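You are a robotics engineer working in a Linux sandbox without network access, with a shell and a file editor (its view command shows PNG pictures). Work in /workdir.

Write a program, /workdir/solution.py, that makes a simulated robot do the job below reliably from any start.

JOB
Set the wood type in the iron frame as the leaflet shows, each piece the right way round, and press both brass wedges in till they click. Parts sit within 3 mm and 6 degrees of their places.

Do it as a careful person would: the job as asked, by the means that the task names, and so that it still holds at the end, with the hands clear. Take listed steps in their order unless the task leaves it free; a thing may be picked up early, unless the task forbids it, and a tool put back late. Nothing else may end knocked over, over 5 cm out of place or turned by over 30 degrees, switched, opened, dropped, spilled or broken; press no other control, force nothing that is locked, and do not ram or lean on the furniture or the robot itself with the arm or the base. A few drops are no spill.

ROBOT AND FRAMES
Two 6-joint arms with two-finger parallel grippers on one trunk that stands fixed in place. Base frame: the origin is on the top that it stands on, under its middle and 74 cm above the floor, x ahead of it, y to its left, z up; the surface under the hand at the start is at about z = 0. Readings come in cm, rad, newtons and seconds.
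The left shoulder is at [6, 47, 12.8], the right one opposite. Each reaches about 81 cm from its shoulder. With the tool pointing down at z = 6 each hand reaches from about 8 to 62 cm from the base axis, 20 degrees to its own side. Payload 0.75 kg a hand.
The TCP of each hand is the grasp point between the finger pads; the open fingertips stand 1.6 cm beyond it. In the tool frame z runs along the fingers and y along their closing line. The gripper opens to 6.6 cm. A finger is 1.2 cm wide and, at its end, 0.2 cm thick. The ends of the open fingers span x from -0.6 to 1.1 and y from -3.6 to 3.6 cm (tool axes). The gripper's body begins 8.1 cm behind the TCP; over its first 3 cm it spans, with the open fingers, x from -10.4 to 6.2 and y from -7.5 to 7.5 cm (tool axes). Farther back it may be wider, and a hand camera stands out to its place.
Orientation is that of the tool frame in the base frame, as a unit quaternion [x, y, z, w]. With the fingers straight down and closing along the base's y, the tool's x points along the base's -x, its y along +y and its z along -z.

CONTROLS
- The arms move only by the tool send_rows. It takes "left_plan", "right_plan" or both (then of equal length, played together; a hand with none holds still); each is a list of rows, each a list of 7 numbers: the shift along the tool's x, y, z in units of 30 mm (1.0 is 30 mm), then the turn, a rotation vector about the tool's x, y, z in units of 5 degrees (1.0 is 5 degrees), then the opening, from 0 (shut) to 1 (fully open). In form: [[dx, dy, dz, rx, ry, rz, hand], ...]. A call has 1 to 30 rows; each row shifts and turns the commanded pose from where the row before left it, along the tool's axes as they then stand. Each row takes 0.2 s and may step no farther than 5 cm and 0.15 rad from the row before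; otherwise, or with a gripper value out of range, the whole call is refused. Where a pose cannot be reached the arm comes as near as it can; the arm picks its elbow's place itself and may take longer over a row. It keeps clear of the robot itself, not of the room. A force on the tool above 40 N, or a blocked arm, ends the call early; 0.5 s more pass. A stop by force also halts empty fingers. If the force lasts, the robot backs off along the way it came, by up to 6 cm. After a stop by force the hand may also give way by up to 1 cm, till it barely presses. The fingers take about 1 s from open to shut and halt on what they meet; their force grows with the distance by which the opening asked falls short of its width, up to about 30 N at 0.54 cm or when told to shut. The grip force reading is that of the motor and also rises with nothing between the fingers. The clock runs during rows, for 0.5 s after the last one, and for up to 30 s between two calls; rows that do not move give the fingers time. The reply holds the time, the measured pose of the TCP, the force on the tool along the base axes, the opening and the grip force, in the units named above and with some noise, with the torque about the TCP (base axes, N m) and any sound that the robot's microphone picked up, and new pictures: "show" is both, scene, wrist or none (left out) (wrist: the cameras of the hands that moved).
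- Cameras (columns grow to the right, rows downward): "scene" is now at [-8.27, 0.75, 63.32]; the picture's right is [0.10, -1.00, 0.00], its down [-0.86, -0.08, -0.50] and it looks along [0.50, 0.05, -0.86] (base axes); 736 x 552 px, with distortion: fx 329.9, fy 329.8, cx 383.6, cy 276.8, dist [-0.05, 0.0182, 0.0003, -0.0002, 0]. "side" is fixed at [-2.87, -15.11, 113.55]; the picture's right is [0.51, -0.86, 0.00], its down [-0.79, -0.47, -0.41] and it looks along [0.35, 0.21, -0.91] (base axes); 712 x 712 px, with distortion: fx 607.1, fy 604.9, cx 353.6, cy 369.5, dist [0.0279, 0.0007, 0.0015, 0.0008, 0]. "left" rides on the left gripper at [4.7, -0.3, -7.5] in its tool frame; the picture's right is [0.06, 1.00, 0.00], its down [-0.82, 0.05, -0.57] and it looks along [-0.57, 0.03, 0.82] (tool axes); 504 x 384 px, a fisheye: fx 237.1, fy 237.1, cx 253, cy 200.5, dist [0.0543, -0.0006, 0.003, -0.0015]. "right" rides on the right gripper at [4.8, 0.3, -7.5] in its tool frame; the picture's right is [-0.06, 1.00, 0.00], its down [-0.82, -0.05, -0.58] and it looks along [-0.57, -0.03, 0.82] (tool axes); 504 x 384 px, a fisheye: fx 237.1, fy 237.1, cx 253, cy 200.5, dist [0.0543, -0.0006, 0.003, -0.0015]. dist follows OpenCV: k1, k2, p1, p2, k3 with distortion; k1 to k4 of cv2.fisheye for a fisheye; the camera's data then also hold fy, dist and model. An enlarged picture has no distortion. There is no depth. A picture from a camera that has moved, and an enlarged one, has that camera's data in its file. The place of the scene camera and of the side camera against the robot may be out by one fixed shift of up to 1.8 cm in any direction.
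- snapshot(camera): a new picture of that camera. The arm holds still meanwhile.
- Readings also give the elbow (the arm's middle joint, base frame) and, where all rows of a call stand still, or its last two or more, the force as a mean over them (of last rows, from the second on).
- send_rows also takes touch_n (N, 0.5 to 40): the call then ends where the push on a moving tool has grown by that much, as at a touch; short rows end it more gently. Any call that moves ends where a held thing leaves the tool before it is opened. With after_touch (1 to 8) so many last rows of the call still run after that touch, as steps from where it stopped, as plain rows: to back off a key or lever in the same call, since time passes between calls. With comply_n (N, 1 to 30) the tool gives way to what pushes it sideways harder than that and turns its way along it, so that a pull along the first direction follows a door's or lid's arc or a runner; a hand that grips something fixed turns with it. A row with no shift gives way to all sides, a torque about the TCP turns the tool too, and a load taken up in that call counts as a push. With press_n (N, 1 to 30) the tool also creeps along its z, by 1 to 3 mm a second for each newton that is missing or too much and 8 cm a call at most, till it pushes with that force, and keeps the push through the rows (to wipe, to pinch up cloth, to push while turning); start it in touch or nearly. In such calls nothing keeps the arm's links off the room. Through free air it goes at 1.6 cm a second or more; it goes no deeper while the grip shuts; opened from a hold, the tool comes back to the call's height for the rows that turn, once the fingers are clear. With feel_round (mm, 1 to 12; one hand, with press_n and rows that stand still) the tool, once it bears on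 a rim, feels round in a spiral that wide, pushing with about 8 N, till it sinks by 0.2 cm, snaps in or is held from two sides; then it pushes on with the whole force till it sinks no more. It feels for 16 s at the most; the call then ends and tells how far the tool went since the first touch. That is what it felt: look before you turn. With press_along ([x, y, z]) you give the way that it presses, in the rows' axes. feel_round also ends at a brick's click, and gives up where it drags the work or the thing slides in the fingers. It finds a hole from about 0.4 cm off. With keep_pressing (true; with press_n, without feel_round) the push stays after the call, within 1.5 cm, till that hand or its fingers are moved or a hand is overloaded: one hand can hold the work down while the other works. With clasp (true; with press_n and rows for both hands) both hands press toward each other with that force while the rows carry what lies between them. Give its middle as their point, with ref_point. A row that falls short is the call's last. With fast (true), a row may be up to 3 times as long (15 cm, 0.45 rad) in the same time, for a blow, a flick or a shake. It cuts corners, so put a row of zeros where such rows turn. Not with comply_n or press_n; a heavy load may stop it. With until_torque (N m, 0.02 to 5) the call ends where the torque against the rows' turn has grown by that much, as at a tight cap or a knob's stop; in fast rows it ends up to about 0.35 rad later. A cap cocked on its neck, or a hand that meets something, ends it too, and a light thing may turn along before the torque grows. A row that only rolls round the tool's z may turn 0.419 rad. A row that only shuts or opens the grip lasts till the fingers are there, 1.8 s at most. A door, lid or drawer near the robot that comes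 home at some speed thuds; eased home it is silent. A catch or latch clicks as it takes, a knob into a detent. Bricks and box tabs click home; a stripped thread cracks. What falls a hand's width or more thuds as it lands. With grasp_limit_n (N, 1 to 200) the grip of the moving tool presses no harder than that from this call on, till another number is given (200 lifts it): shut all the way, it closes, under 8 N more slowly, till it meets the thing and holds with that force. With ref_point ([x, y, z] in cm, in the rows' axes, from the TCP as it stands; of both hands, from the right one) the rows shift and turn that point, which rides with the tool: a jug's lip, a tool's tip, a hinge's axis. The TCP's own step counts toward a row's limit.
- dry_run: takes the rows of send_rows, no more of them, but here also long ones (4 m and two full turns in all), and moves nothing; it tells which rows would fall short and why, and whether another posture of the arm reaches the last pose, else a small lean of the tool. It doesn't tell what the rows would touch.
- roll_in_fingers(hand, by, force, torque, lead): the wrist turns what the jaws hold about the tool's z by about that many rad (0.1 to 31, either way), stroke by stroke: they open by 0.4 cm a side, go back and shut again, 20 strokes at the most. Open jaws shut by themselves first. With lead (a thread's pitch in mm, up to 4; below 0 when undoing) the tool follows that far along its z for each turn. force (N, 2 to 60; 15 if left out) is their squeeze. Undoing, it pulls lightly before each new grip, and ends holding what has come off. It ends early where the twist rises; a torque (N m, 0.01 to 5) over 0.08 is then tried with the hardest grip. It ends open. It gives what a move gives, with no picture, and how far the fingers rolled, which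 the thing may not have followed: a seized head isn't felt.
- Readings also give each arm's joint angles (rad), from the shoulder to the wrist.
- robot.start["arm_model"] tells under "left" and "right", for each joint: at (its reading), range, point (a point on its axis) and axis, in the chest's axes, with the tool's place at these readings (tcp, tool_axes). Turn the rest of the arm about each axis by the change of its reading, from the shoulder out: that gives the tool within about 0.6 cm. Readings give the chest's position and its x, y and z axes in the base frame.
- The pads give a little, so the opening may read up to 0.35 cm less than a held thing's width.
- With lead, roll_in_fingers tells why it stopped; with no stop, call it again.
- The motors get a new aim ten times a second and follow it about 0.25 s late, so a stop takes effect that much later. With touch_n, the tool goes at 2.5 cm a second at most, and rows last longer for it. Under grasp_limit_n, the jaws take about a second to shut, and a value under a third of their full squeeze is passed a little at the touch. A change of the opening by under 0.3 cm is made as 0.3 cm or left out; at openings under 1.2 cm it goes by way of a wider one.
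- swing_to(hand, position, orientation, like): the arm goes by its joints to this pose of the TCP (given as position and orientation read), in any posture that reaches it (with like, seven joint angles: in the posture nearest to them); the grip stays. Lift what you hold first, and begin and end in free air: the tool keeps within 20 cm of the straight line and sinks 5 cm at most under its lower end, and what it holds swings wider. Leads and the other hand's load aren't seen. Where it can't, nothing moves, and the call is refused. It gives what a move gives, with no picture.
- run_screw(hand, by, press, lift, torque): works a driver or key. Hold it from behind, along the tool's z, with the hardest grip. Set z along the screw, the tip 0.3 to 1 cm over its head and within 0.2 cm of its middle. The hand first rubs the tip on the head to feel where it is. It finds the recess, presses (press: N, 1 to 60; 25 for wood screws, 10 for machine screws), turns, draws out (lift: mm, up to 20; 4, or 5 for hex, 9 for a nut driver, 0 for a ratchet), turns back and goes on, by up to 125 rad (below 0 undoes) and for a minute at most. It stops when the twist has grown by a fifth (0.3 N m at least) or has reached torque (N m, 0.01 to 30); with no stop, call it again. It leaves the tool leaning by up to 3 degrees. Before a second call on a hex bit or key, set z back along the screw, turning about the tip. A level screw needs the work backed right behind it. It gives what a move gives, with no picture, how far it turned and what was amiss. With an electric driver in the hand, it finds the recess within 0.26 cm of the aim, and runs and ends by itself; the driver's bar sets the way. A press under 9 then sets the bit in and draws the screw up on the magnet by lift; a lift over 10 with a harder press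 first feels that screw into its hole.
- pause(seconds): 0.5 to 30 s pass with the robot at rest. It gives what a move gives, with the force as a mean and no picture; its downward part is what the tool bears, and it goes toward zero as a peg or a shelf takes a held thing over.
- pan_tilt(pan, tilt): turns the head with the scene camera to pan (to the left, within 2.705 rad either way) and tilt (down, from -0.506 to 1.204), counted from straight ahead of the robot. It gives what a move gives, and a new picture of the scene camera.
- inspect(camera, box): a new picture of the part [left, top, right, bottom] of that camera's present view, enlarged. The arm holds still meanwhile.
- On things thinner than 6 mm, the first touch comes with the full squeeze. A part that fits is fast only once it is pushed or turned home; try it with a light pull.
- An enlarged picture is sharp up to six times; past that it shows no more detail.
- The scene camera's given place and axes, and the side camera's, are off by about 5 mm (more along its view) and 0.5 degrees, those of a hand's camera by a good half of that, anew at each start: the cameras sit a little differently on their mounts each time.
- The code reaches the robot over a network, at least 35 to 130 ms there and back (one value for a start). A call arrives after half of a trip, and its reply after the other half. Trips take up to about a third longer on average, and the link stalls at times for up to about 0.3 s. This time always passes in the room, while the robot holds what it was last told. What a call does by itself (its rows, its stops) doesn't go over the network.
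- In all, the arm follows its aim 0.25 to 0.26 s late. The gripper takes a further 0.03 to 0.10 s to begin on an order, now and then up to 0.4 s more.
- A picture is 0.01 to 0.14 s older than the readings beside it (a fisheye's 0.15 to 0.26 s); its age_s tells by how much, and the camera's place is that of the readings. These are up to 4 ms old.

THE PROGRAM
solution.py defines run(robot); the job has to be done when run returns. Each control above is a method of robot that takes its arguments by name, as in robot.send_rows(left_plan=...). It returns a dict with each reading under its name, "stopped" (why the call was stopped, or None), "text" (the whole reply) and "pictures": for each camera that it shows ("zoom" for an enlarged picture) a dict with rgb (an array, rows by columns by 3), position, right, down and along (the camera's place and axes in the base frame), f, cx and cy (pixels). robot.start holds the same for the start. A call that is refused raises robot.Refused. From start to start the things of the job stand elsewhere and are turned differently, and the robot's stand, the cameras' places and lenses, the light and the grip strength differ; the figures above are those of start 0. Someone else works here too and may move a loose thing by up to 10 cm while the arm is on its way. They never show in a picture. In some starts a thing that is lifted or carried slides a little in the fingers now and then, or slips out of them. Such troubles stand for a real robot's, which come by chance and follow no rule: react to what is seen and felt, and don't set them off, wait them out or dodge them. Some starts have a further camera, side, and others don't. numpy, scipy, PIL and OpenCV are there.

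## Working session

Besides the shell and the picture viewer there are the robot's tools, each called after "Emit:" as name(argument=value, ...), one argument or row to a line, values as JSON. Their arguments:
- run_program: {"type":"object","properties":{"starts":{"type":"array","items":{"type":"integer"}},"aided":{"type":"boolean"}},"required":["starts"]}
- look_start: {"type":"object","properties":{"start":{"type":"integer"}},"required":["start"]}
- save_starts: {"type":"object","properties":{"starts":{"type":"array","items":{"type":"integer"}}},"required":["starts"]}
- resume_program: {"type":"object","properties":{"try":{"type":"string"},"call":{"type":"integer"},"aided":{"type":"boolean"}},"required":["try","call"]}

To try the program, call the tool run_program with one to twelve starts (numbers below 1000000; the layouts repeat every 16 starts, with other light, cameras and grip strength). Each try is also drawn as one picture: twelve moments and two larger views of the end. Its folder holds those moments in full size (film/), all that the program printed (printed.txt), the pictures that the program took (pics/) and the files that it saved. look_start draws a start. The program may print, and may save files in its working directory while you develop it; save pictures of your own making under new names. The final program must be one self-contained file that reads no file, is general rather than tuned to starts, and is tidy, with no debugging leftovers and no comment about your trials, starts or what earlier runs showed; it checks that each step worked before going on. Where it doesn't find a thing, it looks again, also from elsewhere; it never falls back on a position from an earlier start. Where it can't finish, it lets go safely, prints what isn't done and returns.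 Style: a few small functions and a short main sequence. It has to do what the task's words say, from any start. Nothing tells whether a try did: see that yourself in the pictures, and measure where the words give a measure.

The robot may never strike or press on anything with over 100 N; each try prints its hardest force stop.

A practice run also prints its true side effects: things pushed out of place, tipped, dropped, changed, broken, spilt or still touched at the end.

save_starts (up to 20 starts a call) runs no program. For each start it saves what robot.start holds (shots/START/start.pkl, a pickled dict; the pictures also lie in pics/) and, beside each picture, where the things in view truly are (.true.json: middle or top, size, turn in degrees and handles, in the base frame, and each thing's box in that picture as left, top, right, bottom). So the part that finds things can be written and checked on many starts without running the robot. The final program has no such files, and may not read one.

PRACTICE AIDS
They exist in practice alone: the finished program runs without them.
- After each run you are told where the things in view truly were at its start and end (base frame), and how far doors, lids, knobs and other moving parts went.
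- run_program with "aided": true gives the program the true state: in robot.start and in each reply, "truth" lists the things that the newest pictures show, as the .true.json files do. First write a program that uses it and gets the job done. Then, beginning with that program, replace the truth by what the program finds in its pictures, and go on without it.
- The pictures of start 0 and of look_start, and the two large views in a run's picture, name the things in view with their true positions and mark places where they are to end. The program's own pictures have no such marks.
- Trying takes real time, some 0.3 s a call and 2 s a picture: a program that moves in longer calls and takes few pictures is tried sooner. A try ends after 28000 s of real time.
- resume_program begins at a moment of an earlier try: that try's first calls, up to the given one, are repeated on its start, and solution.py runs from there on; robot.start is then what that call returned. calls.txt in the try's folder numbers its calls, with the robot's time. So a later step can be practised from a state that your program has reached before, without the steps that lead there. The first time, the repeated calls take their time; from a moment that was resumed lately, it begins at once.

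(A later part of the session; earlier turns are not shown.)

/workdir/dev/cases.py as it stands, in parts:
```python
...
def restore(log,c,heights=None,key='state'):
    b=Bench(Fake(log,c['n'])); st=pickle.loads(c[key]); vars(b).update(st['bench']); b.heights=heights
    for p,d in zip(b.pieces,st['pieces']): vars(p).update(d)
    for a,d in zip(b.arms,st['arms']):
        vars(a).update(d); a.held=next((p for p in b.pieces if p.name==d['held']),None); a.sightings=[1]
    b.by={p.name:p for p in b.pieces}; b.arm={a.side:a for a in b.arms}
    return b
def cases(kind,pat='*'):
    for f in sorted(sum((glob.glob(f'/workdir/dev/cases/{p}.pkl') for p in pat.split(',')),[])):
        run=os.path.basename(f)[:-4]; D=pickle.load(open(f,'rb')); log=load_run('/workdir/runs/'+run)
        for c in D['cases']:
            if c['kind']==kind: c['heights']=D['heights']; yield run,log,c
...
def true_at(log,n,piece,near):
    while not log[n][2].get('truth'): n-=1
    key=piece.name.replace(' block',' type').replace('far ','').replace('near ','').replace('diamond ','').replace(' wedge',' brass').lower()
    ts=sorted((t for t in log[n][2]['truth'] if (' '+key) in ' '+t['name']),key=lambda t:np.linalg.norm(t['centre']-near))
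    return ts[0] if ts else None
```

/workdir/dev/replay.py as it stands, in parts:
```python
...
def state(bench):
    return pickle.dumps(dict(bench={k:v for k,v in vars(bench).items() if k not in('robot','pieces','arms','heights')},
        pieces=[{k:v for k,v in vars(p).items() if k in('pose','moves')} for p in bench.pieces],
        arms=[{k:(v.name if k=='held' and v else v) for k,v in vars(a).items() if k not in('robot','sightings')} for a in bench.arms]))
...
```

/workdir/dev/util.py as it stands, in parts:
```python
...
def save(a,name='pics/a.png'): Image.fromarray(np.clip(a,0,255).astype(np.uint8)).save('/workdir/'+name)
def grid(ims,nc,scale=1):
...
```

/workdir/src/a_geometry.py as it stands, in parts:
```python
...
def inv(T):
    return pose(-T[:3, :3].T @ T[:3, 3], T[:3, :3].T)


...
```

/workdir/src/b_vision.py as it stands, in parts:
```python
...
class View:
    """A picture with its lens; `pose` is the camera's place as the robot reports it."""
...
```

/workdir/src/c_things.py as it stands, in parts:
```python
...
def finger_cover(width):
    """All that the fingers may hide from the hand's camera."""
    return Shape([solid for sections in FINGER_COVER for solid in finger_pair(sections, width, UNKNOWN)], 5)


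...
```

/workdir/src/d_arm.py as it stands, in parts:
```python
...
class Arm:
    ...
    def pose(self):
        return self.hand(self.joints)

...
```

```bash
cd /workdir && sed -n 300,620p src/h_actions.py
```

```text
        return
    rise(arm)
    obstacles = bench.obstacles()
    for rest in USUAL_RESTS[piece.kind] + ON_SIDE + OTHER_RESTS[piece.kind]:
        for T in free_poses(bench, piece, rest, obstacles) if points_down(pose(turn=rest) @ inv(arm.hold)) else ():
            if room_for(bench, arm, raised(T @ inv(arm.hold), 0.6), arm.width + 1.2, obstacles):
                return put_down(bench, arm, T)
    raise Trouble(f'there is no room to put the {piece.name} down')


def hand_over(grip, bench, giver, T):
    """Hold the piece at pose T in the air, take it there with the other hand, and lay it down with that."""
    piece, taker = giver.held, bench.other(giver)
    travel(bench, giver, T @ inv(giver.hold))
    if not sight_held(bench, giver, giver.look()):
        raise Trouble(f'the {piece.name} cannot be made out in the hand')
    lower(giver, T @ inv(giver.hold))
    taker.opening = grip_width(piece, grip) + 2.5
    go(bench, taker, T @ grip @ BACK)
    try:
        lower(taker, T @ grip)
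        grasp(taker, piece, grip, inv(taker.pose) @ giver.pose @ giver.hold)
        giver.held = None
        giver.set_fingers(giver.width + 2.5)
    finally:
        empty = giver if taker.held else taker
        empty.glide(empty.pose @ BACK)
    lay_aside(bench, taker)


def on_the_way(piece, seat, way, forward, aside, height, tilt=0.0):
    """A pose of a piece near its seat: shifted along itself (`way` tells which end leads), aside, raised and tilted."""
    turn = Rotation.from_rotvec(way * tilt * piece.goal[:3, 1]).as_matrix() @ seat[:3, :3]
    foot = seat[:3, 3] * (1, 1, 0) + way * forward * piece.goal[:3, 0] + (0, aside, height)
    return pose(foot, turn) @ pose((0, 0, piece.size[2] / 2))


def entry(bench, piece, seat, way):
    """The steps, for `on_the_way`, that lead a piece to its seat: first in free air, then along the walls.

    A piece that fits closely between two walls goes in with one end first, is slid to that wall and levelled."""
    if piece.kind == 'block':
        neighbour = bench.pieces[bench.pieces.index(piece) - 1]
        least = 0 if neighbour.long else max(0, (inv(bench.frame) @ neighbour.pose - neighbour.goal)[0, 3])
        gap = way * min(least + 0.9, (least + HALF_X - seat[0, 3] - piece.size[0] / 2) / 2)
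        return [(gap, 0, TYPE_HEIGHT + 0.5), (gap, 0, WALL + 0.35)], [(gap, 0, 0.25), (-0.25 * way, 0, 0.25)]
    if piece.kind == 'wedge':
        tilt = math.asin(1.1 / piece.size[0])
        return ([(-0.45, 0, TYPE_HEIGHT + 0.9, tilt), (-0.45, 0, WALL + 0.9, tilt)],
                [(-0.45, 0, WALL, tilt), (0.35, 0, WALL, tilt), (0.3, 0, WALL - 0.55), (0.1, 0, 0.5)])
    aside = -np.sign(seat[1, 3]) if abs(seat[1, 3]) > 3 else 0
    return [(-1.5, aside, WALL + 1.9, 0.1)], [(-1.5, aside, 1.15, 0.1), (0.45, aside, 0.4), (0, aside, 0.2),
                                              (0, -0.2 * aside, 0.15), (0, -0.1 * aside, -0.05)]


def feel_for_wall(bench, arm, T, forward):
    """Slide the held piece on from pose T, 1.5 cm short of a wall, till it stops; that tells how it is held."""
    for distance in np.arange(1.0, 3.6, 0.5):
        arm.glide(pose(distance * forward) @ T @ inv(arm.hold), step=0.4)
        lag = -arm.miss() @ forward
        trace('   wall?', distance, lag, arm.force)  #D
        if lag > 0.42:
            arm.hold = arm.first_hold = inv(arm.pose) @ pose((1.5 - distance + lag) * forward) @ arm.pose @ arm.hold
            return
    raise Trouble(f'the {arm.held.name} did not meet the wall of the frame')


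def hemmed_in(arm, backward):
    """Whether the held piece's trailing end has dropped behind its wall, so that the piece can't be drawn back."""
    T = arm.pose
    arm.glide(pose(backward) @ T, step=0.4)
    lag = -arm.miss() @ backward
    trace('   hemmed in?', lag, arm.force)  #D
    arm.glide(T, step=0.4)
    return lag > 0.5


def try_entry(bench, arm, seat, way):
    """Lead the held piece into the frame; whether it got down to its seat."""
    piece = arm.held
    free, touching = ([bench.frame @ on_the_way(piece, seat, way, *step) for step in steps]
                      for steps in entry(bench, piece, seat, way))
    travel(bench, arm, carried(free[0] @ inv(arm.hold), piece))
    if not sight_held(bench, arm, arm.look()):
        raise Trouble(f'the {piece.name} cannot be made out in the hand')
    lower(arm, free[0] @ inv(arm.hold))
    view = arm.look()
    sight_held(bench, arm, view)
    sight_frame(bench, arm, [view])
    for T in free:
        lower(arm, T @ inv(arm.hold))
    for T in touching:
        arm.glide(T @ inv(arm.hold), step=0.4)
        trace('touch', untwist(inv(T) @ arm.pose @ arm.hold)[3:] * 57, (inv(bench.frame) @ arm.pose @ arm.hold)[:3, 3] - seat[:3, 3], 'aim', (inv(bench.frame) @ T)[:3, 3] - seat[:3, 3], arm.force, arm.joints[2])  #D
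        truth(bench, arm, piece)  #D
        if piece.long and T is touching[0]:
            feel_for_wall(bench, arm, T, way * bench.frame[:3, 0])
    height = (inv(bench.frame) @ arm.pose @ arm.hold)[2, 3] - piece.goal[2, 3]
    if piece.long and 0.3 < height < 1.1:
        return hemmed_in(arm, -way * bench.frame[:3, 0])
    return height < dict(wedge=1.1, block=0.7).get(piece.kind, 0.45)


def insert(bench, arm, T):
    """Set the held piece on its seat in the frame, at pose T, and see that it is there."""
    piece, seat = arm.held, inv(bench.frame) @ T
    way = np.sign((piece.goal[:3, 0] @ (seat @ inv(arm.hold))[:3, :3]) @ (-1, 1, 0))
    if not any(try_entry(bench, arm, seat, way * end) for end in (1, -1, 1)):
        raise Trouble(f'the {piece.name} does not go into the frame')
    let_go(arm, 0.6)
    piece.pose[2, 3] = STONE_TOP + piece.goal[2, 3]
    rise(arm)
    seen = piece.shows_in(sight_piece(bench, arm, piece, 1.2, needed=0.35), 0.35)
    trace('in frame', piece.name, untwist(inv(piece.goal) @ inv(bench.frame) @ piece.pose) * [1, 1, 1, 57, 57, 57])  #D
    truth(bench, arm, piece)  #D
    if not (seen and bench.is_set(piece)):
        raise Trouble(f'the {piece.name} was not seen in its place')


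def bare_hand(bench, poses):
    """The arm and the half turn about z with which shut fingers best reach poses given in the frame's axes."""
    choices = []
    for arm, turn, lean in product(bench.arms, (np.eye(4), HALF_TURN), np.radians([0, 10, 20])):
        outward = unit((bench.frame[:3, 3] - arm.shoulder) * (1, 1, 0))
        tipped = Rotation.from_rotvec(lean * np.cross(outward, (0, 0, 1))).as_matrix()
        hands = [pose((bench.frame @ T)[:3, 3], tipped @ (bench.frame @ T @ turn)[:3, :3]) for T in poses]
        joints = [arm.joints_for(T) for T in hands + [carried(hands[0])]]
        if all(arm.reaches(q) and bench.allows(arm, q, 0, bench.obstacles(), finger_gap=-2) for q in joints):
            cost = strain(arm, hands[0]) + 0.3 * arm.parked + 0.05 * abs(joints[0][5] - arm.aim[5])
            choices.append((cost, arm, hands))
    if not choices:
        raise Trouble('no hand reaches into the frame')
    return min(choices, key=lambda choice: choice[0])[1:]


def reach_in(bench, points, way):
    """Bring shut fingers, closing along `way`, over the first of some points in the frame; the hand's poses at them."""
    arm, hands = bare_hand(bench, [grip_pose(point, way, (0, 0, -1)) for point in points])
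    arm.opening = 0.0
    travel(bench, arm, carried(hands[0]))
    sight_frame(bench, arm, [arm.look()])
    return arm, hands


def push(bench, pieces, start, end):
    """Close pieces up by pushing them along the stone, with shut fingertips, from one point of the frame to another."""
    save_state(bench)  #D
    step = (start, *(piece.moves for piece in pieces))
    if step in bench.done:
        return
    start, end = np.array(start), np.array(end)
    way = unit((end - start) * (1, 1, 0))
    points = [(*start[:2], TYPE_HEIGHT + 0.3), start, end, end - 0.5 * way]
    arm, (above, first, last, back) = reach_in(bench, points, way)
    lower(arm, above)
    lower(arm, raised(first, 0.6))
    arm.glide(first, last, step=0.3)
    short = (end - (inv(bench.frame) @ arm.pose)[:3, 3]) @ way
    trace('pushed', (inv(bench.frame) @ arm.pose)[:3, 3], end, arm.force, short)  #D
    arm.glide(back, step=0.3)
    rise(arm)
    if short > 0.85:
        raise Trouble(f'the {pieces[0].name} does not close up')
    bench.done.add(step)
    for piece in pieces:
        piece.pose = bench.frame @ piece.goal
        truth(bench, arm, piece)  #D


def bear_down(bench, arm, wedge):
    """From just above a wedge, press harder and harder till a click is heard; where the fingertips got to."""
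    down = arm.pose[2, :3] * -1
    for force in (6, 14, 21, 28):
        arm.send([[0] * 7] * 12, press_n=force, press_along=list(down))
        tips = (inv(bench.frame) @ arm.pose)[:3, 3]
        trace('press', force, tips, arm.force, 'snap' * arm.click)  #D
        if arm.click or tips[2] > wedge.size[2] + 0.5:
            break
    arm.send([[*(-0.3 * down), 0, 0, 0, 0]] * 4)
    arm.start_afresh()
    return tips


def press(bench, wedge):
    """Press a wedge down till it clicks; as the arm gives way sideways under the load, later tries allow for that."""
    save_state(bench)  #D
    arm, (above,) = reach_in(bench, [(*wedge.goal[:2, 3], wedge.size[2] + 0.8)], wedge.goal[:3, 1])
    for _ in range(3):
        lower(arm, above)
        tips = bear_down(bench, arm, wedge)
        truth(bench, arm, wedge)  #D
        if bench.heard_click():
            bench.done.add(wedge.name)
            return rise(arm)
        if tips[2] > wedge.size[2] + 0.5:
            break
        above = pose(bench.frame[:3, :2] @ np.clip(wedge.goal[:2, 3] - tips[:2], -0.25, 0.25)) @ above
    rise(arm)
    wedge.pose, wedge.suspect = None, True
    raise Trouble(f'the {wedge.name} did not click')


# ---------------------------------------------------------------- the job

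def set_piece(bench, piece):
    """Bring a piece into the frame, by way of the table if it has to be turned or to change hands."""
    save_state(bench)  #D
    examine(bench, piece)
    while not bench.is_set(piece):
        if piece.moves >= MOST_MOVES:
            raise Trouble(f'the {piece.name} has been moved too often')
        move = next_move(bench, piece)
        trace('MOVE', piece.name, move.arm.side, 'final' if move.finish is insert else move.target[:3, 3], move.cost, move.opening,  #D
              np.degrees(lean_of(piece.pose @ move.grip)), np.degrees(lean_of(move.target @ move.grip)))  #D
        try:
            taken = pick(bench, piece, move)
            piece.moves += 1
            if taken:
                move.finish(bench, move.arm, move.target)
        except Trouble:
            piece.failed, piece.suspect = piece.failed + [move], True
            raise
        if not bench.is_set(piece):
            examine(bench, piece)


def clear_hands(bench):
    for arm in bench.arms:
        lay_aside(bench, arm)
    for arm in bench.arms:
        park(bench, arm)


def get_ready(bench):
    """Empty and park the hands, find everything, and get to know the arms."""
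    clear_hands(bench)
    if bench.heights is None:
        bench.map_table()
    bench.survey()
    for arm in bench.arms:
        if not arm.calibrated:
            calibrate(bench, arm)
            trace('errors', np.degrees(arm.errors[:6]), arm.errors[6:9], np.degrees(arm.errors[9:12]))  #D
    search_by_hand(bench)


def confirm(bench, pieces, is_right):
    """Check from the head, with the hands out of the way, that pieces are where they belong."""
    clear_hands(bench)
    bench.check_frame()
    for piece in pieces:
        if not is_right(piece):
            raise Trouble(f'the {piece.name} is not seen in its place')


def set_type(bench):
    """The leaflet's steps; those that are done already are passed over."""
    strip, far_stick, near_stick, *blocks, long_wedge, short_wedge = bench.pieces
    set_piece(bench, strip)
    set_piece(bench, far_stick)
    push(bench, [far_stick, strip], (0, -0.9, 0.7), (0, 1.9, 0.7))
    for piece in [near_stick] + blocks:
        set_piece(bench, piece)
    push(bench, [near_stick] + blocks, (0, -5.78, 1.0), (0, -4.4, 0.8))
    push(bench, blocks[::-1], (11.1, -0.2, 1.2), (10.0, -0.2, 1.2))
    confirm(bench, bench.pieces[:-2], bench.is_set)
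    for wedge in (long_wedge, short_wedge):
        if wedge.name not in bench.done:
            set_piece(bench, wedge)
            press(bench, wedge)
    confirm(bench, bench.pieces, bench.sits_true)


def give_up(bench):
    """Leave the hands empty and clear, and say what is left to do."""
    for arm in bench.arms:
        for step in (partial(lay_aside, bench), set_down, partial(park, bench)):
            try:
                step(arm)
            except Exception as trouble:
                print(f'Trouble in clearing the {arm.side} hand: {trouble}.')
    for piece in bench.pieces:
        if not bench.sits_true(piece):
            print(f'Not done: the {piece.name} is not in its place.')
        elif piece.kind == 'wedge' and piece.name not in bench.done:
            print(f'Not done: the {piece.name} was not heard to click.')


def run(robot):
    bench, troubles = Bench(robot), Counter()
    while max(troubles.values(), default=0) < 4 and sum(troubles.values()) < 30:
        try:
            get_ready(bench)
            set_type(bench)
            return print('The type is set, and both wedges have clicked.')
        except Exception as trouble:
            print(f'Looking again, because {trouble}.')
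            trace('TROUBLE', trouble)  #D
            isinstance(trouble, Trouble) or __import__('traceback').print_exc(file=__import__('sys').stdout)  #D
            troubles[str(trouble)] += 1
    give_up(bench)
```

```bash
cd /workdir && cat dev/ex.sh dev/tail_p7.py dev/replay.py dev/cases.py && ls runs | tail -20 && for s in 0 4; do echo == $s; dev/ex.sh 033_start$s | cut -c1-220; done
```

```text
#!/bin/bash
# usage: ex.sh RUN [FROM TO]: moves, examinations, troubles
grep -e examined -e TROUBLE -e DROP -e "TRUE" -e MOVE /workdir/runs/$1/trace.txt | awk -v a=${2:-0} -v b=${3:-9999} '{n=substr($1,2)+0; if(n>=a&&n<=b)print}' | awk '/examined|DROP/{p=1} /TRUE/{if(!p)next; p=0} {print}' | sed -e 's/true-believed/d/' -e 's/ \+/ /g' -e 's/-0\. /0 /g' -e 's/0\. /0 /g' -e 's/diamond //' -e 's/border //' -e 's/; the commanded.*//'| cut -c1-135
# drop some long pieces on purpose over or beside the frame
import random
_job=_main
class _Enough(BaseException): pass
def _main(robot):
    global try_entry, set_piece
    rng=random.Random(int(robot.start['left_position'][0]*100)+1); names=[p.name for p in leaflet_pieces()]
    todo=list(names[:3]); real=try_entry; real_set=set_piece
    def try_entry(bench,arm,seat,way):
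        piece=arm.held
        if piece.name in todo:
            todo.remove(piece.name); far=rng.random()
            T=bench.frame@flat(rng.uniform(-2,2)+12*far*rng.random(),rng.uniform(-2,2)-6*far*rng.random(),0)@seat@flat(0,0,0,far*rng.uniform(-.8,.8))
            try: travel(bench,arm,carried(T@inv(arm.hold),piece))
            except Trouble: travel(bench,arm,carried(bench.frame@seat@inv(arm.hold),piece))
            arm.set_fingers(FULL_WIDTH); arm.set_fingers(0); trace('DROP',piece.name); truth(bench,arm,piece)
            raise Trouble('DROPPED '+piece.name)
        return real(bench,arm,seat,way)
    def set_piece(bench,piece):
        if piece.kind=='block': print('LONG PIECES SET'); raise _Enough()
        real_set(bench,piece)
    try: _job(robot)
    except _Enough: pass
"""Replay logged runs through their own solution.py and record the state before each look."""
import sys,os,glob,pickle,numpy as np
sys.path.insert(0,'/workdir/dev')
from util import load_run
class Done(BaseException): pass
class Fake:
    class Refused(Exception): pass
    def __init__(s,log): s.log=log; s.n=0; s.start=log[0][2]
    def __getattr__(s,name):
        def f(**kw):
            s.n+=1
            if s.n>=len(s.log): raise Done()
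            assert s.log[s.n][0]==name,(s.n,name,s.log[s.n][0])
            return s.log[s.n][2]
        return f
def state(bench):
    return pickle.dumps(dict(bench={k:v for k,v in vars(bench).items() if k not in('robot','pieces','arms','heights')},
        pieces=[{k:v for k,v in vars(p).items() if k in('pose','moves')} for p in bench.pieces],
        arms=[{k:(v.name if k=='held' and v else v) for k,v in vars(a).items() if k not in('robot','sightings')} for a in bench.arms]))
def replay(run):
    log=load_run(run); robot=Fake(log); G={'__name__':'sol'}; os.chdir('/tmp/rp'); cases=[]
    src=open(run+'/solution.py').read(); tail=next((src[src.index(k):] for k in ('# topple some','# drop some') if k in src),''); src=src[:src.index('import pickle, traceback')]
    G.update(trace=lambda *a:None,keep=lambda *a:None,truth=lambda *a:None,save_state=lambda *a:None)
    exec(src,G); B={}
    def wrap(name):
        f=G[name]
        def g(bench,arm,*a,**k):
            c=dict(kind=name,n=robot.n+(name=='sight_piece'),state=state(bench),arm=arm.side,caller=sys._getframe(1).f_code.co_name,kw=k)
            if name=='sight_piece': c.update(piece=a[0].name,slide=a[1])
            r=f(bench,arm,*a,**k); c.update(result=getattr(r,"share",r),after=state(bench)); cases.append(c); return r
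        G[name]=g
    wrap('sight_piece'); wrap('sight_held')
    def wrapm(name):
        f=getattr(G['Bench'],name)
        def g(bench,*a,**k):
            B['b']=bench; c=dict(kind=name,n=robot.n+1,state=state(bench)); cases.append(c); r=f(bench,*a,**k); c.update(after=state(bench)); return r
        setattr(G['Bench'],name,g)
    wrapm('check_frame'); wrapm('survey')
    m=G['next_move']
    def nm(bench,piece):
        cases.append(dict(kind='next_move',n=robot.n,state=state(bench),piece=piece.name)); return m(bench,piece)
    G['next_move']=nm
    G['_main']=G['run']; exec(tail,G)
    try: G['_main'](robot)
    except (Done,Exception) as e: print('ended',type(e).__name__,str(e)[:60])
    print(run,robot.n,len(log),len(cases))
    pickle.dump(dict(cases=cases,heights=B['b'].heights),open('/workdir/dev/cases/'+os.path.basename(run)+'.pkl','wb'))
if __name__=='__main__':
    for run in sorted(sum((glob.glob('/workdir/runs/'+a+'*') for a in sys.argv[1:]),[])): replay(run)
from lib import *
import lib,sys
class Fake:
    class Refused(Exception): pass
    def __init__(s,log,n): s.log=log; s.n=n-1; s.start=log[0][2]
    def __getattr__(s,name):
        def f(**kw):
            s.n+=1; assert s.log[s.n][0]==name,(s.n,name,s.log[s.n][0]); return s.log[s.n][2]
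        return f
_pieces=leaflet_pieces(); 
import copy
lib.leaflet_pieces=lambda:[copy.copy(p) for p in _pieces]
def restore(log,c,heights=None,key='state'):
    b=Bench(Fake(log,c['n'])); st=pickle.loads(c[key]); vars(b).update(st['bench']); b.heights=heights
    for p,d in zip(b.pieces,st['pieces']): vars(p).update(d)
    for a,d in zip(b.arms,st['arms']):
        vars(a).update(d); a.held=next((p for p in b.pieces if p.name==d['held']),None); a.sightings=[1]
    b.by={p.name:p for p in b.pieces}; b.arm={a.side:a for a in b.arms}
    return b
def cases(kind,pat='*'):
    for f in sorted(sum((glob.glob(f'/workdir/dev/cases/{p}.pkl') for p in pat.split(',')),[])):
        run=os.path.basename(f)[:-4]; D=pickle.load(open(f,'rb')); log=load_run('/workdir/runs/'+run)
        for c in D['cases']:
            if c['kind']==kind: c['heights']=D['heights']; yield run,log,c
def quiet(): lib.trace=lambda *a:None
def true_at(log,n,piece,near):
    while not log[n][2].get('truth'): n-=1
    key=piece.name.replace(' block',' type').replace('far ','').replace('near ','').replace('diamond ','').replace(' wedge',' brass').lower()
    ts=sorted((t for t in log[n][2]['truth'] if (' '+key) in ' '+t['name']),key=lambda t:np.linalg.norm(t['centre']-near))
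    return ts[0] if ts else None
031_start113
031_start114
031_start115
031_start116
031_start117
031_start118
031_start119
031_start122
031_start123
031_start135
031_start151
032_start1
032_start10
032_start5
033_start0
033_start2
033_start3
033_start4
033_start6
033_start7
== 0
[66 167] MOVE strip right final 1.65 2.85 33.00 33.00
[84 219] DROP strip
[84 219] TRUE strip [35.1, 0.3, 3.5] 103.00 tilt 90 d [ 2.62 -3.98 -5.13]
[84 219] TROUBLE DROPPED strip
[117 276] examined strip 3 0.80[0.1 0.99 0.1 3.45] 0.69[0.09 0.99 0.11 3.26] 0.66[-0.09 0.96 -0.26 3.45] 0.40[ 0.08 -0.28 -0.96 3.96] 0
[117 276] TRUE strip [35.1, 0.3, 3.5] 103.00 tilt 90 d [ 1.16 -0.6 0.07]
[117 276] MOVE strip left [14. 8. 0.63] 3.47 3.90 8.18 0.00
[129 315] TROUBLE the left arm was stopped: stopped in row 10 (left hand): the held thing left the tool
[156 366] examined strip 3 0.71[-0.09 0.01 -1. 3.61] 0.71[ 0.09 -0.01 -1. 3.63] 0.71[ 0.08 -0.01 1. 3.97] 0.70[-0.08 0.01 1. 3.95] 0.70
[156 366] TRUE strip [37.6, 1.2, 4.0] 101.00 tilt 5 d [ 1.21 -0.61 0.49]
[156 366] MOVE strip left [19. 0 1.15] 4.22 2.85 5.67 0.00
[186 462] examined strip 3 0.84[0 0 -1. 1.14] 0.84[ 0 0 -1. 1.14] 0.82[ 0 0 -1. 1.22] 0.73[0 0 1. 1.14] 0.73[0 0 1. 1.14]
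[186 462] TRUE strip [18.4, -1.4, 1.2] -79.00 tilt 0 d [ 1.41 -0.5 0.06]
[186 462] MOVE strip right [28. 0 16.] 4.06 2.85 19.00 48.04
[234 636] examined strip 3 0.71[0 1. 0 0.64] 0.65[0 1. 0 0.63] 0.59[ 0 -1. 0 0.97] 0.40[0 0 -1. 1.15] 0.37[ 0 0 -1. 1.15]
[234 636] TRUE strip [18.4, -5.5, 0.6] -90.00 tilt 90 d [ 1.5 -0.65 -0.05]
[234 636] MOVE strip right [22. 0 16.] 4.32 3.90 19.00 48.04
[284 814] examined strip 3 0.80[0 0 -1. 1.14] 0.80[ 0 0 -1. 1.14] 0.72[0 0 1. 1.16] 0.72[0 0 1. 1.16] 0.71[0 0 1. 1.31]
[284 814] TRUE strip [18.3, -5.5, 1.2] -90.00 tilt 0 d [ 1.29 -0.48 0.06]
[284 814] MOVE strip right [22. 0 16.] 4.06 2.85 19.00 48.04
[334 992] examined strip 3 0.67[0 1. 0 0.64] 0.64[0 1. 0 0.63] 0.63[ 0 -1. 0 0.8] 0.39[0 0 -1. 1.15] 0.39[0 0 -1. 1.15]
[334 992] TRUE strip [18.4, -5.5, 0.6] -90.00 tilt 90 d [ 1.46 -0.68 -0.05]
[334 992] MOVE strip right [22. 0 16.] 4.32 3.90 19.00 48.04
[387 1173] examined strip 3 0.81[ 0 0 -1. 1.14] 0.81[0 0 -1. 1.14] 0.73[0 0 1. 1.16] 0.72[0 0 1. 1.16] 0.71[0 0 1. 1.29]
[387 1173] TRUE strip [18.4, -5.5, 1.2] -90.00 tilt 0 d [ 1.34 -0.41 0.06]
[387 1173] MOVE strip right [22. 0 16.] 4.06 2.85 19.00 48.04
[442 1357] examined strip 3 0.68[0 1. 0 0.64] 0.65[0 1. 0 0.63] 0.62[0 1. 0 0.87] 0.37[0 0 -1. 1.15] 0.37[ 0 0 -1. 1.15]
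[442 1357] TRUE strip [18.5, -5.5, 0.6] -89.00 tilt 90 d [ 1.5 -0.63 -0.05]
[442 1357] MOVE strip right [22. 0 16.] 4.32 3.90 19.00 48.04
[500 1543] examined strip 3 0.79[0 0 -1. 1.14] 0.79[ 0 0 -1. 1.14] 0.72[0 0 1. 1.16] 0.72[0 0 1. 1.16] 0.72[0 0 1. 1.22]
[500 1543] TRUE strip [18.3, -5.4, 1.2] -90.00 tilt 0 d [ 1.44 -0.4 0.06]
[500 1543] TROUBLE the strip has been moved too often
[526 1598] examined strip 3 0.79[ 0 0 -1. 1.14] 0.79[0 0 -1. 1.14] 0.72[0 0 1. 1.16] 0.72[0 0 1. 1.15] 0.72[0 0 1. 1.15]
[526 1598] TRUE strip [18.3, -5.4, 1.2] -90.00 tilt 0 d [ 1.5 -0.44 0.06]
[526 1598] TROUBLE the strip has been moved too often
[552 1654] examined strip 3 0.79[ 0 0 -1. 1.14] 0.79[0 0 -1. 1.14] 0.73[0 0 1. 1.16] 0.72[0 0 1. 1.16] 0.72[0 0 1. 1.16]
[552 1654] TRUE strip [18.3, -5.4, 1.2] -90.00 tilt 0 d [ 1.43 -0.44 0.06]
[552 1654] TROUBLE the strip has been moved too often
[578 1711] examined strip 3 0.78[ 0 0 -1. 1.15] 0.78[0 0 -1. 1.14] 0.72[0 0 1. 1.16] 0.72[0 0 1. 1.16] 0.72[0 0 1. 1.16]
[578 1711] TRUE strip [18.3, -5.4, 1.2] -90.00 tilt 0 d [ 1.55 -0.42 0.06]
[578 1711] TROUBLE the strip has been moved too often
== 4
[69 178] MOVE strip right final 0.60 2.85 11.00 11.00
[81 212] DROP strip
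[81 212] TRUE strip [31.1, -7.9, 3.7] 106.00 tilt 90 d [-0.64 -3.16 -4.94]
[81 212] TROUBLE DROPPED strip
[113 268] examined strip 3 0.79[ 0.11 0.99 -0.03 3.73] 0.71[-0.12 0.99 0.02 3.63] 0.61[ 0.1 0.99 -0.03 3.27] 0.45[-0.11 -0.15 -0.98 4.3
[113 268] TRUE strip [31.1, -7.9, 3.7] 106.00 tilt 90 d [-0.6 -1.69 -0.08]
[113 268] MOVE strip right [ 14. -20 0.63] 4.02 3.90 6.69 0.00
[137 339] examined strip 3 0.79[ 0 1. 0 0.79] 0.78[0 1. 0 0.63] 0.76[0 1. 0 0.64] 0.33[0 0 -1. 1.15] 0.33[ 0 0 -1. 1.15]
[137 339] TRUE strip [12.3, -19.6, 0.6] 106.00 tilt 90 d [-0.39 -1.48 -0.19]
[137 339] MOVE strip right [22. 0 16.] 4.08 3.90 19.00 48.04
[181 490] examined strip 3 0.81[ 0 0 -1. 1.15] 0.81[0 0 -1. 1.15] 0.78[0 0 1. 1.33] 0.76[0 0 1. 1.18] 0.76[0 0 1. 1.18]
[181 490] TRUE strip [12.5, 28.7, 1.2] 180.00 tilt 0 d [-0.62 -1.63 0.05]
[181 490] MOVE strip left [22. 0 16.] 3.64 2.85 19.00 48.04
[237 663] examined strip 3 0.88[ 0 1. 0 0.63] 0.57[0 1. 0 0.63] 0.55[0 1. 0 0.89] 0.44[ 0 0 -1. 1.15] 0.44[0 0 -1. 1.15]
[237 663] TRUE strip [22.5, -19.6, 0.6] 0.00 tilt 90 d [-0.52 -1.67 -0.03]
[237 663] MOVE strip right [22. 0 16.] 4.22 3.90 19.00 48.04
[246 690] TROUBLE the right arm was stopped: stopped in row 10 (right hand): the held thing left the tool
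[280 742] examined strip 3 0.89[ 0 1. 0 0.62] 0.88[ 0 1. 0 0.62] 0.57[0 1. 0 0.63] 0.46[ 0 0 -1. 1.15] 0.46[0 0 -1. 1.15]
[280 742] TRUE strip [23.1, -19.6, 0.6] 0.00 tilt 90 d [-0.51 -1.64 -0.02]
[280 742] MOVE strip right [22. 0 16.] 4.74 3.90 19.00 48.04
[337 926] examined strip 3 0.81[0 0 -1. 1.15] 0.81[ 0 0 -1. 1.15] 0.77[ 0 0 1. 1.36] 0.76[0 0 1. 1.17] 0.75[0 0 1. 1.17]
[337 926] TRUE strip [12.5, 28.5, 1.2] 180.00 tilt 0 d [-0.64 -1.61 0.05]
[337 926] MOVE strip left [22. 0 16.] 3.64 2.85 19.00 48.04
[391 1080] examined strip 3 0.79[0 1. 0 0.62] 0.77[0 -1. 0 0.68] 0.75[0 1. 0 0.62] 0.43[0 0 -1. 1.15] 0.43[ 0 0 -1. 1.15]
[391 1080] TRUE strip [22.3, -19.5, 0.6] -180.00 tilt 90 d [-0.38 -1.72 -0.01]
[391 1080] MOVE strip right [22. 0 16.] 4.74 3.90 19.00 48.04
[444 1258] examined strip 3 0.91[0 0 -1. 1.15] 0.91[ 0 0 -1. 1.15] 0.44[ 0.02 -0.03 1. 1.82] 0.42[0 1. 0 0.62] 0.39[ 0 0 1. 1.16]
[444 1258] TRUE strip [12.7, 28.6, 1.2] 0.00 tilt 180 d [-0.72 -1.7 0.05]
[444 1258] MOVE strip left [22. 0 16.] 3.64 2.85 19.00 48.04
[458 1289] TROUBLE the left hand met something on its way down
[494 1356] examined strip 3 0.92[0 0 -1. 1.16] 0.91[0 0 -1. 1.15] 0.91[ 0 0 -1. 1.15] 0.45[0 0 1. 1.16] 0.45[0 0 1. 1.15]
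[494 1356] TRUE strip [12.7, 28.6, 1.2] 0.00 tilt 180 d [-0.73 -1.68 0.04]
[494 1356] MOVE strip left [28. 0 16.] 4.14 2.85 19.00 48.04
[539 1507] examined strip 3 0.89[ 0 1. 0 0.62] 0.84[ 0 -1. -0.01 1.1 ] 0.57[0 1. 0 0.63] 0.43[0 0 -1. 1.15] 0.43[ 0 0 -1. 1.15]
[539 1507] TRUE strip [22.4, -19.2, 0.6] 1.00 tilt 90 d [-0.5 -1.71 -0.02]
[539 1507] TROUBLE the strip has been moved too often
[571 1569] examined strip 3 0.90[ 0 1. 0 0.63] 0.89[ 0 1. 0 0.62] 0.57[0 1. 0 0.63] 0.45[ 0 0 -1. 1.15] 0.45[0 0 -1. 1.15]
[571 1569] TRUE strip [22.4, -19.2, 0.6] 1.00 tilt 90 d [-0.49 -1.67 -0.03]
[571 1569] TROUBLE the strip has been moved too often
[603 1631] examined strip 3 0.89[ 0 1. 0 0.62] 0.89[ 0 1. 0 0.62] 0.57[0 1. 0 0.63] 0.45[0 0 -1. 1.15] 0.45[ 0 0 -1. 1.15]
[603 1631] TRUE strip [22.4, -19.2, 0.6] 1.00 tilt 90 d [-0.51 -1.71 -0.02]
[603 1631] TROUBLE the strip has been moved too often
[635 1694] examined strip 3 0.89[ 0 1. 0 0.62] 0.89[ 0 1. 0 0.63] 0.56[0 1. 0 0.63] 0.45[ 0 0 -1. 1.15] 0.45[0 0 -1. 1.15]
[635 1694] TRUE strip [22.4, -19.2, 0.6] 1.00 tilt 90 d [-0.52 -1.69 -0.03]
[635 1694] TROUBLE the strip has been moved too often
```

```bash
cd /workdir/dev && cat lib.py util.py tail_base.py && python - <<'E'
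import re
s=open('replay.py').read()
s=s.replace("""    m=G['next_move']
""","""    if 'views_round' in G:
        vr=G['views_round']
        def views_round(bench,piece):
            c=dict(kind='examine',n=robot.n,state=state(bench),piece=piece.name,views=[]); cases.append(c)
            for view,camera in vr(bench,piece):
                side=robot.log[robot.n][1]['camera']; arm=bench.arms[side=='right']
                c['views'].append((robot.n,side,camera,round(arm.width,1),arm.mount)); yield view,camera
        G['views_round']=views_round
    m=G['next_move']
""")
open('replay.py','w').write(s)
E
mkdir -p /tmp/rp; export OMP_NUM_THREADS=1; (time python replay.py 033_start3 ) 2>&1 | tail
```

```text
import glob,os
for _f in sorted(glob.glob('/workdir/src/*.py')): exec(compile(open(_f).read(),_f,'exec'))
from util import *
np.set_printoptions(linewidth=200,suppress=True,precision=2)
def trace(*a): print(*a)
def keep(*a): pass
def draw(view,edges,img=None,found=None,scale=1):
    img=cv2.resize(view.rgb,None,fx=scale,fy=scale,interpolation=cv2.INTER_CUBIC) if img is None else img
    for i,p in enumerate(edges.pixels):
        c=(255,0,255) if edges.creases[i] else (0,255,0)
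        q=((p+.5)*scale-.5)
        cv2.circle(img,tuple((q*16).astype(int)),12,c,-1,cv2.LINE_AA,4)
    return img
def truth(*a): pass
def save_state(*a): pass
import json, numpy as np, cv2, glob, pickle
from PIL import Image
def load(path):
    d=json.load(open(path.replace('.png','.json')))
    for k in ('position','right','down','along','dist'):
        if k in d: d[k]=np.array(d[k],float)
    d['rgb']=np.array(Image.open(path).convert('RGB'))
    return d
def save(a,name='pics/a.png'): Image.fromarray(np.clip(a,0,255).astype(np.uint8)).save('/workdir/'+name)
def grid(ims,nc,scale=1):
    h=max(i.shape[0] for i in ims); w=max(i.shape[1] for i in ims)
    nr=(len(ims)+nc-1)//nc
    o=np.zeros((nr*h,nc*w,3),np.uint8)
    for k,i in enumerate(ims):
        if i.ndim==2: i=np.dstack([i]*3)
        o[k//nc*h:k//nc*h+i.shape[0],k%nc*w:k%nc*w+i.shape[1]]=np.clip(i,0,255)
    if scale!=1: o=cv2.resize(o,None,fx=scale,fy=scale,interpolation=cv2.INTER_AREA if scale<1 else cv2.INTER_CUBIC)
    return o
def load_run(run):
    """list of (name,kw,reply) with rgb filled in"""
    log=pickle.load(open(run+'/log.pkl','rb'))
    fs={}
    for f in sorted(glob.glob(run+'/pics/*.png')): fs.setdefault(f.split('_')[-1][:-4],[]).append(f)
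    for n,kw,d in log:
        for c,p in d['pictures'].items():
            f=fs[c].pop(0); p['file']=f; p['rgb']=np.array(Image.open(f).convert('RGB'))
    return log
import pickle, traceback, time
_state={'t':0,'n':0,'truth':None}
def _fmt(a):
    if isinstance(a,np.ndarray): return np.array2string(a,precision=2,suppress_small=True,max_line_width=200,separator=' ').replace('\n','')
    if isinstance(a,(float,np.floating)): return '%.2f'%a
    return str(a)
_out=open('trace.txt','w')
def trace(*a): print('[%d %.0f]'%(_state['n'],_state['t']),*map(_fmt,a),file=_out,flush=True)
class Log:
    def __init__(s,robot):
        s.r=robot; s.log=[]; s.start=robot.start; s.Refused=robot.Refused; s.add('start',{},robot.start)
    def add(s,name,kw,r):
        d={k:v for k,v in r.items() if k!='pictures'}
        d['pictures']={c:{k:v for k,v in p.items() if k!='rgb'} for c,p in r.get('pictures',{}).items()}
        s.log.append((name,kw,d)); _state['t']=r.get('t',_state['t']); _state['n']=len(s.log)-1
        if r.get('truth'): _state['truth']=r['truth']
        for k in r:
            if 'sound' in k and r[k]: trace('SOUND',r[k])
    def __getattr__(s,name):
        def f(**kw):
            r=getattr(s.r,name)(**kw); s.add(name,kw,r); return r
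        return f
def truth(bench,arm,piece):
    if 'truth' not in arm.robot.start: return
    r={'truth':_state['truth']}; key=piece.name.replace(' block',' type').replace('far ','').replace('near ','').replace('diamond ','').replace(' wedge',' brass').lower()
    at=(arm.pose@arm.hold if arm.held is piece else piece.pose)[:3,3]
    ts=sorted((t for t in r['truth'] if (' '+key) in ' '+t['name']),key=lambda t:np.linalg.norm(t['centre']-at))
    if ts: trace('   TRUE',ts[0]['name'],ts[0]['centre'],ts[0]['yaw'],'tilt',ts[0]['tilt'],'true-believed',bench.frame[:3,:3].T@(ts[0]['centre']-at))
import os
RESUME='/workdir/dev/resume.txt'
_resume=pickle.load(open(open(RESUME).read().strip(),'rb')) if os.path.exists(RESUME) else None
_saved={}
def save_state(bench):
    names=[p.name for p in bench.pieces]
    st=dict(bench={k:v for k,v in vars(bench).items() if k not in('robot','pieces','arms')},
        pieces=[{k:v for k,v in vars(p).items() if k not in('shape','cover','in_hand','failed')} for p in bench.pieces],
        arms=[{k:(v.name if k=='held' and v else v) for k,v in vars(a).items() if k!='robot'} for a in bench.arms],
        start={k:v for k,v in bench.robot.start.items() if k!='truth'})
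    st['start']['pictures']={c:dict(p,rgb=np.zeros_like(p['rgb'][:,:,:3]) if 0 else p['rgb']) for c,p in st['start']['pictures'].items() if c in('left','right')}
    _saved[_state['n']+_offset]=pickle.dumps({k:v for k,v in st.items() if k!='start'}); _saved['start']=st['start']
_offset=0
if _resume:
    _n=int(open('/workdir/dev/resume_call.txt').read()); _offset=_n
    _st=pickle.loads(_resume[_n]); _init=Bench.__init__; _ready=get_ready
    def _restore(s,robot):
        now=robot.start; robot.start=_resume['start']; _init(s,robot); vars(s).update(_st['bench'])
        for p,d in zip(s.pieces,_st['pieces']): vars(p).update({k:v for k,v in d.items() if k not in('goal','seat','hull','size')})
        for a,d in zip(s.arms,_st['arms']):
            vars(a).update(d); a.held=next((p for p in s.pieces if p.name==d['held']),None)
        if 'truth' in now: robot.start=dict(robot.start,truth=now['truth'])
    Bench.__init__=_restore
    def get_ready(bench):
        global get_ready
        get_ready=_ready
_main=globals().get('run')
_keep={}
def keep(name,*a): _keep.setdefault(name,[]).append((_state['n'],)+a)
def run(robot):
    L=Log(robot); t0=time.process_time()
    try: _main(L)
    except Exception: traceback.print_exc(file=__import__('sys').stdout)
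    finally:
        pickle.dump(_saved,open('states.pkl','wb')); pickle.dump(L.log,open('log.pkl','wb')); pickle.dump(_keep,open("keep.pkl","wb")); trace('cpu',time.process_time()-t0)
Not done: the H block is not in its place.
Not done: the T block is not in its place.
Not done: the heart block is not in its place.
Not done: the long wedge is not in its place.
Not done: the short wedge is not in its place.
/workdir/runs/033_start3 552 553 62

real	2m48.618s
user	2m47.564s
sys	0m1.614s
```

```bash
cd /workdir/dev && export OMP_NUM_THREADS=1 && (nohup python replay.py 033_start0 033_start2 033_start4 033_start6 033_start7 032_ > /tmp/replay.log 2>&1 &) ; cat > t_exam.py <<'E'
from cases import *
import sys
def views_of(log,c):
    out=[]
    for n,side,camera,width,mount in c['views']:
        v=View(log[n][2]['pictures'][side]); v.fingers=[(finger_cover(width),inv(mount))]; out.append((v,camera))
    return out
if __name__=='__main__':
    ims=[]
    for run,log,c in cases('examine','033_start3'):
        b=restore(log,c); p=b.by[c['piece']]; t=true_at(log,c['views'][-1][0],p,p.pose[:3,3])
        print(c['n'],c['piece'],t['centre'],t['yaw'],t['tilt'],[k for k in t])
        if len(ims)<6: ims+=[v.rgb for v,_ in views_of(log,c)]
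    save(grid(ims,3))
E
python t_exam.py
```

```text
105 diamond strip [20.3, -28.6, 1.2] -91.0 0 ['name', 'centre', 'size', 'yaw', 'tilt', 'foot_top_z']
152 diamond strip [15.0, 19.4, 0.6] 45.0 90 ['name', 'centre', 'size', 'yaw', 'tilt', 'foot_top_z']
201 diamond strip [30.3, -20.5, 1.2] 1.0 180 ['name', 'centre', 'size', 'yaw', 'tilt', 'foot_top_z']
243 diamond strip [15.0, 19.3, 0.6] 45.0 90 ['name', 'centre', 'size', 'yaw', 'tilt', 'foot_top_z']
289 diamond strip [30.3, -20.6, 1.2] 0.0 0 ['name', 'centre', 'size', 'yaw', 'tilt', 'foot_top_z']
336 diamond strip [15.0, 19.3, 0.6] 45.0 90 ['name', 'centre', 'size', 'yaw', 'tilt', 'foot_top_z']
389 diamond strip [30.4, -20.5, 1.2] 0.0 180 ['name', 'centre', 'size', 'yaw', 'tilt', 'foot_top_z']
437 diamond strip [15.0, 19.3, 0.6] 45.0 90 ['name', 'centre', 'size', 'yaw', 'tilt', 'foot_top_z']
472 diamond strip [15.0, 19.3, 0.6] 45.0 90 ['name', 'centre', 'size', 'yaw', 'tilt', 'foot_top_z']
507 diamond strip [15.0, 19.3, 0.6] 45.0 90 ['name', 'centre', 'size', 'yaw', 'tilt', 'foot_top_z']
542 diamond strip [15.0, 19.3, 0.6] 45.0 90 ['name', 'centre', 'size', 'yaw', 'tilt', 'foot_top_z']
```

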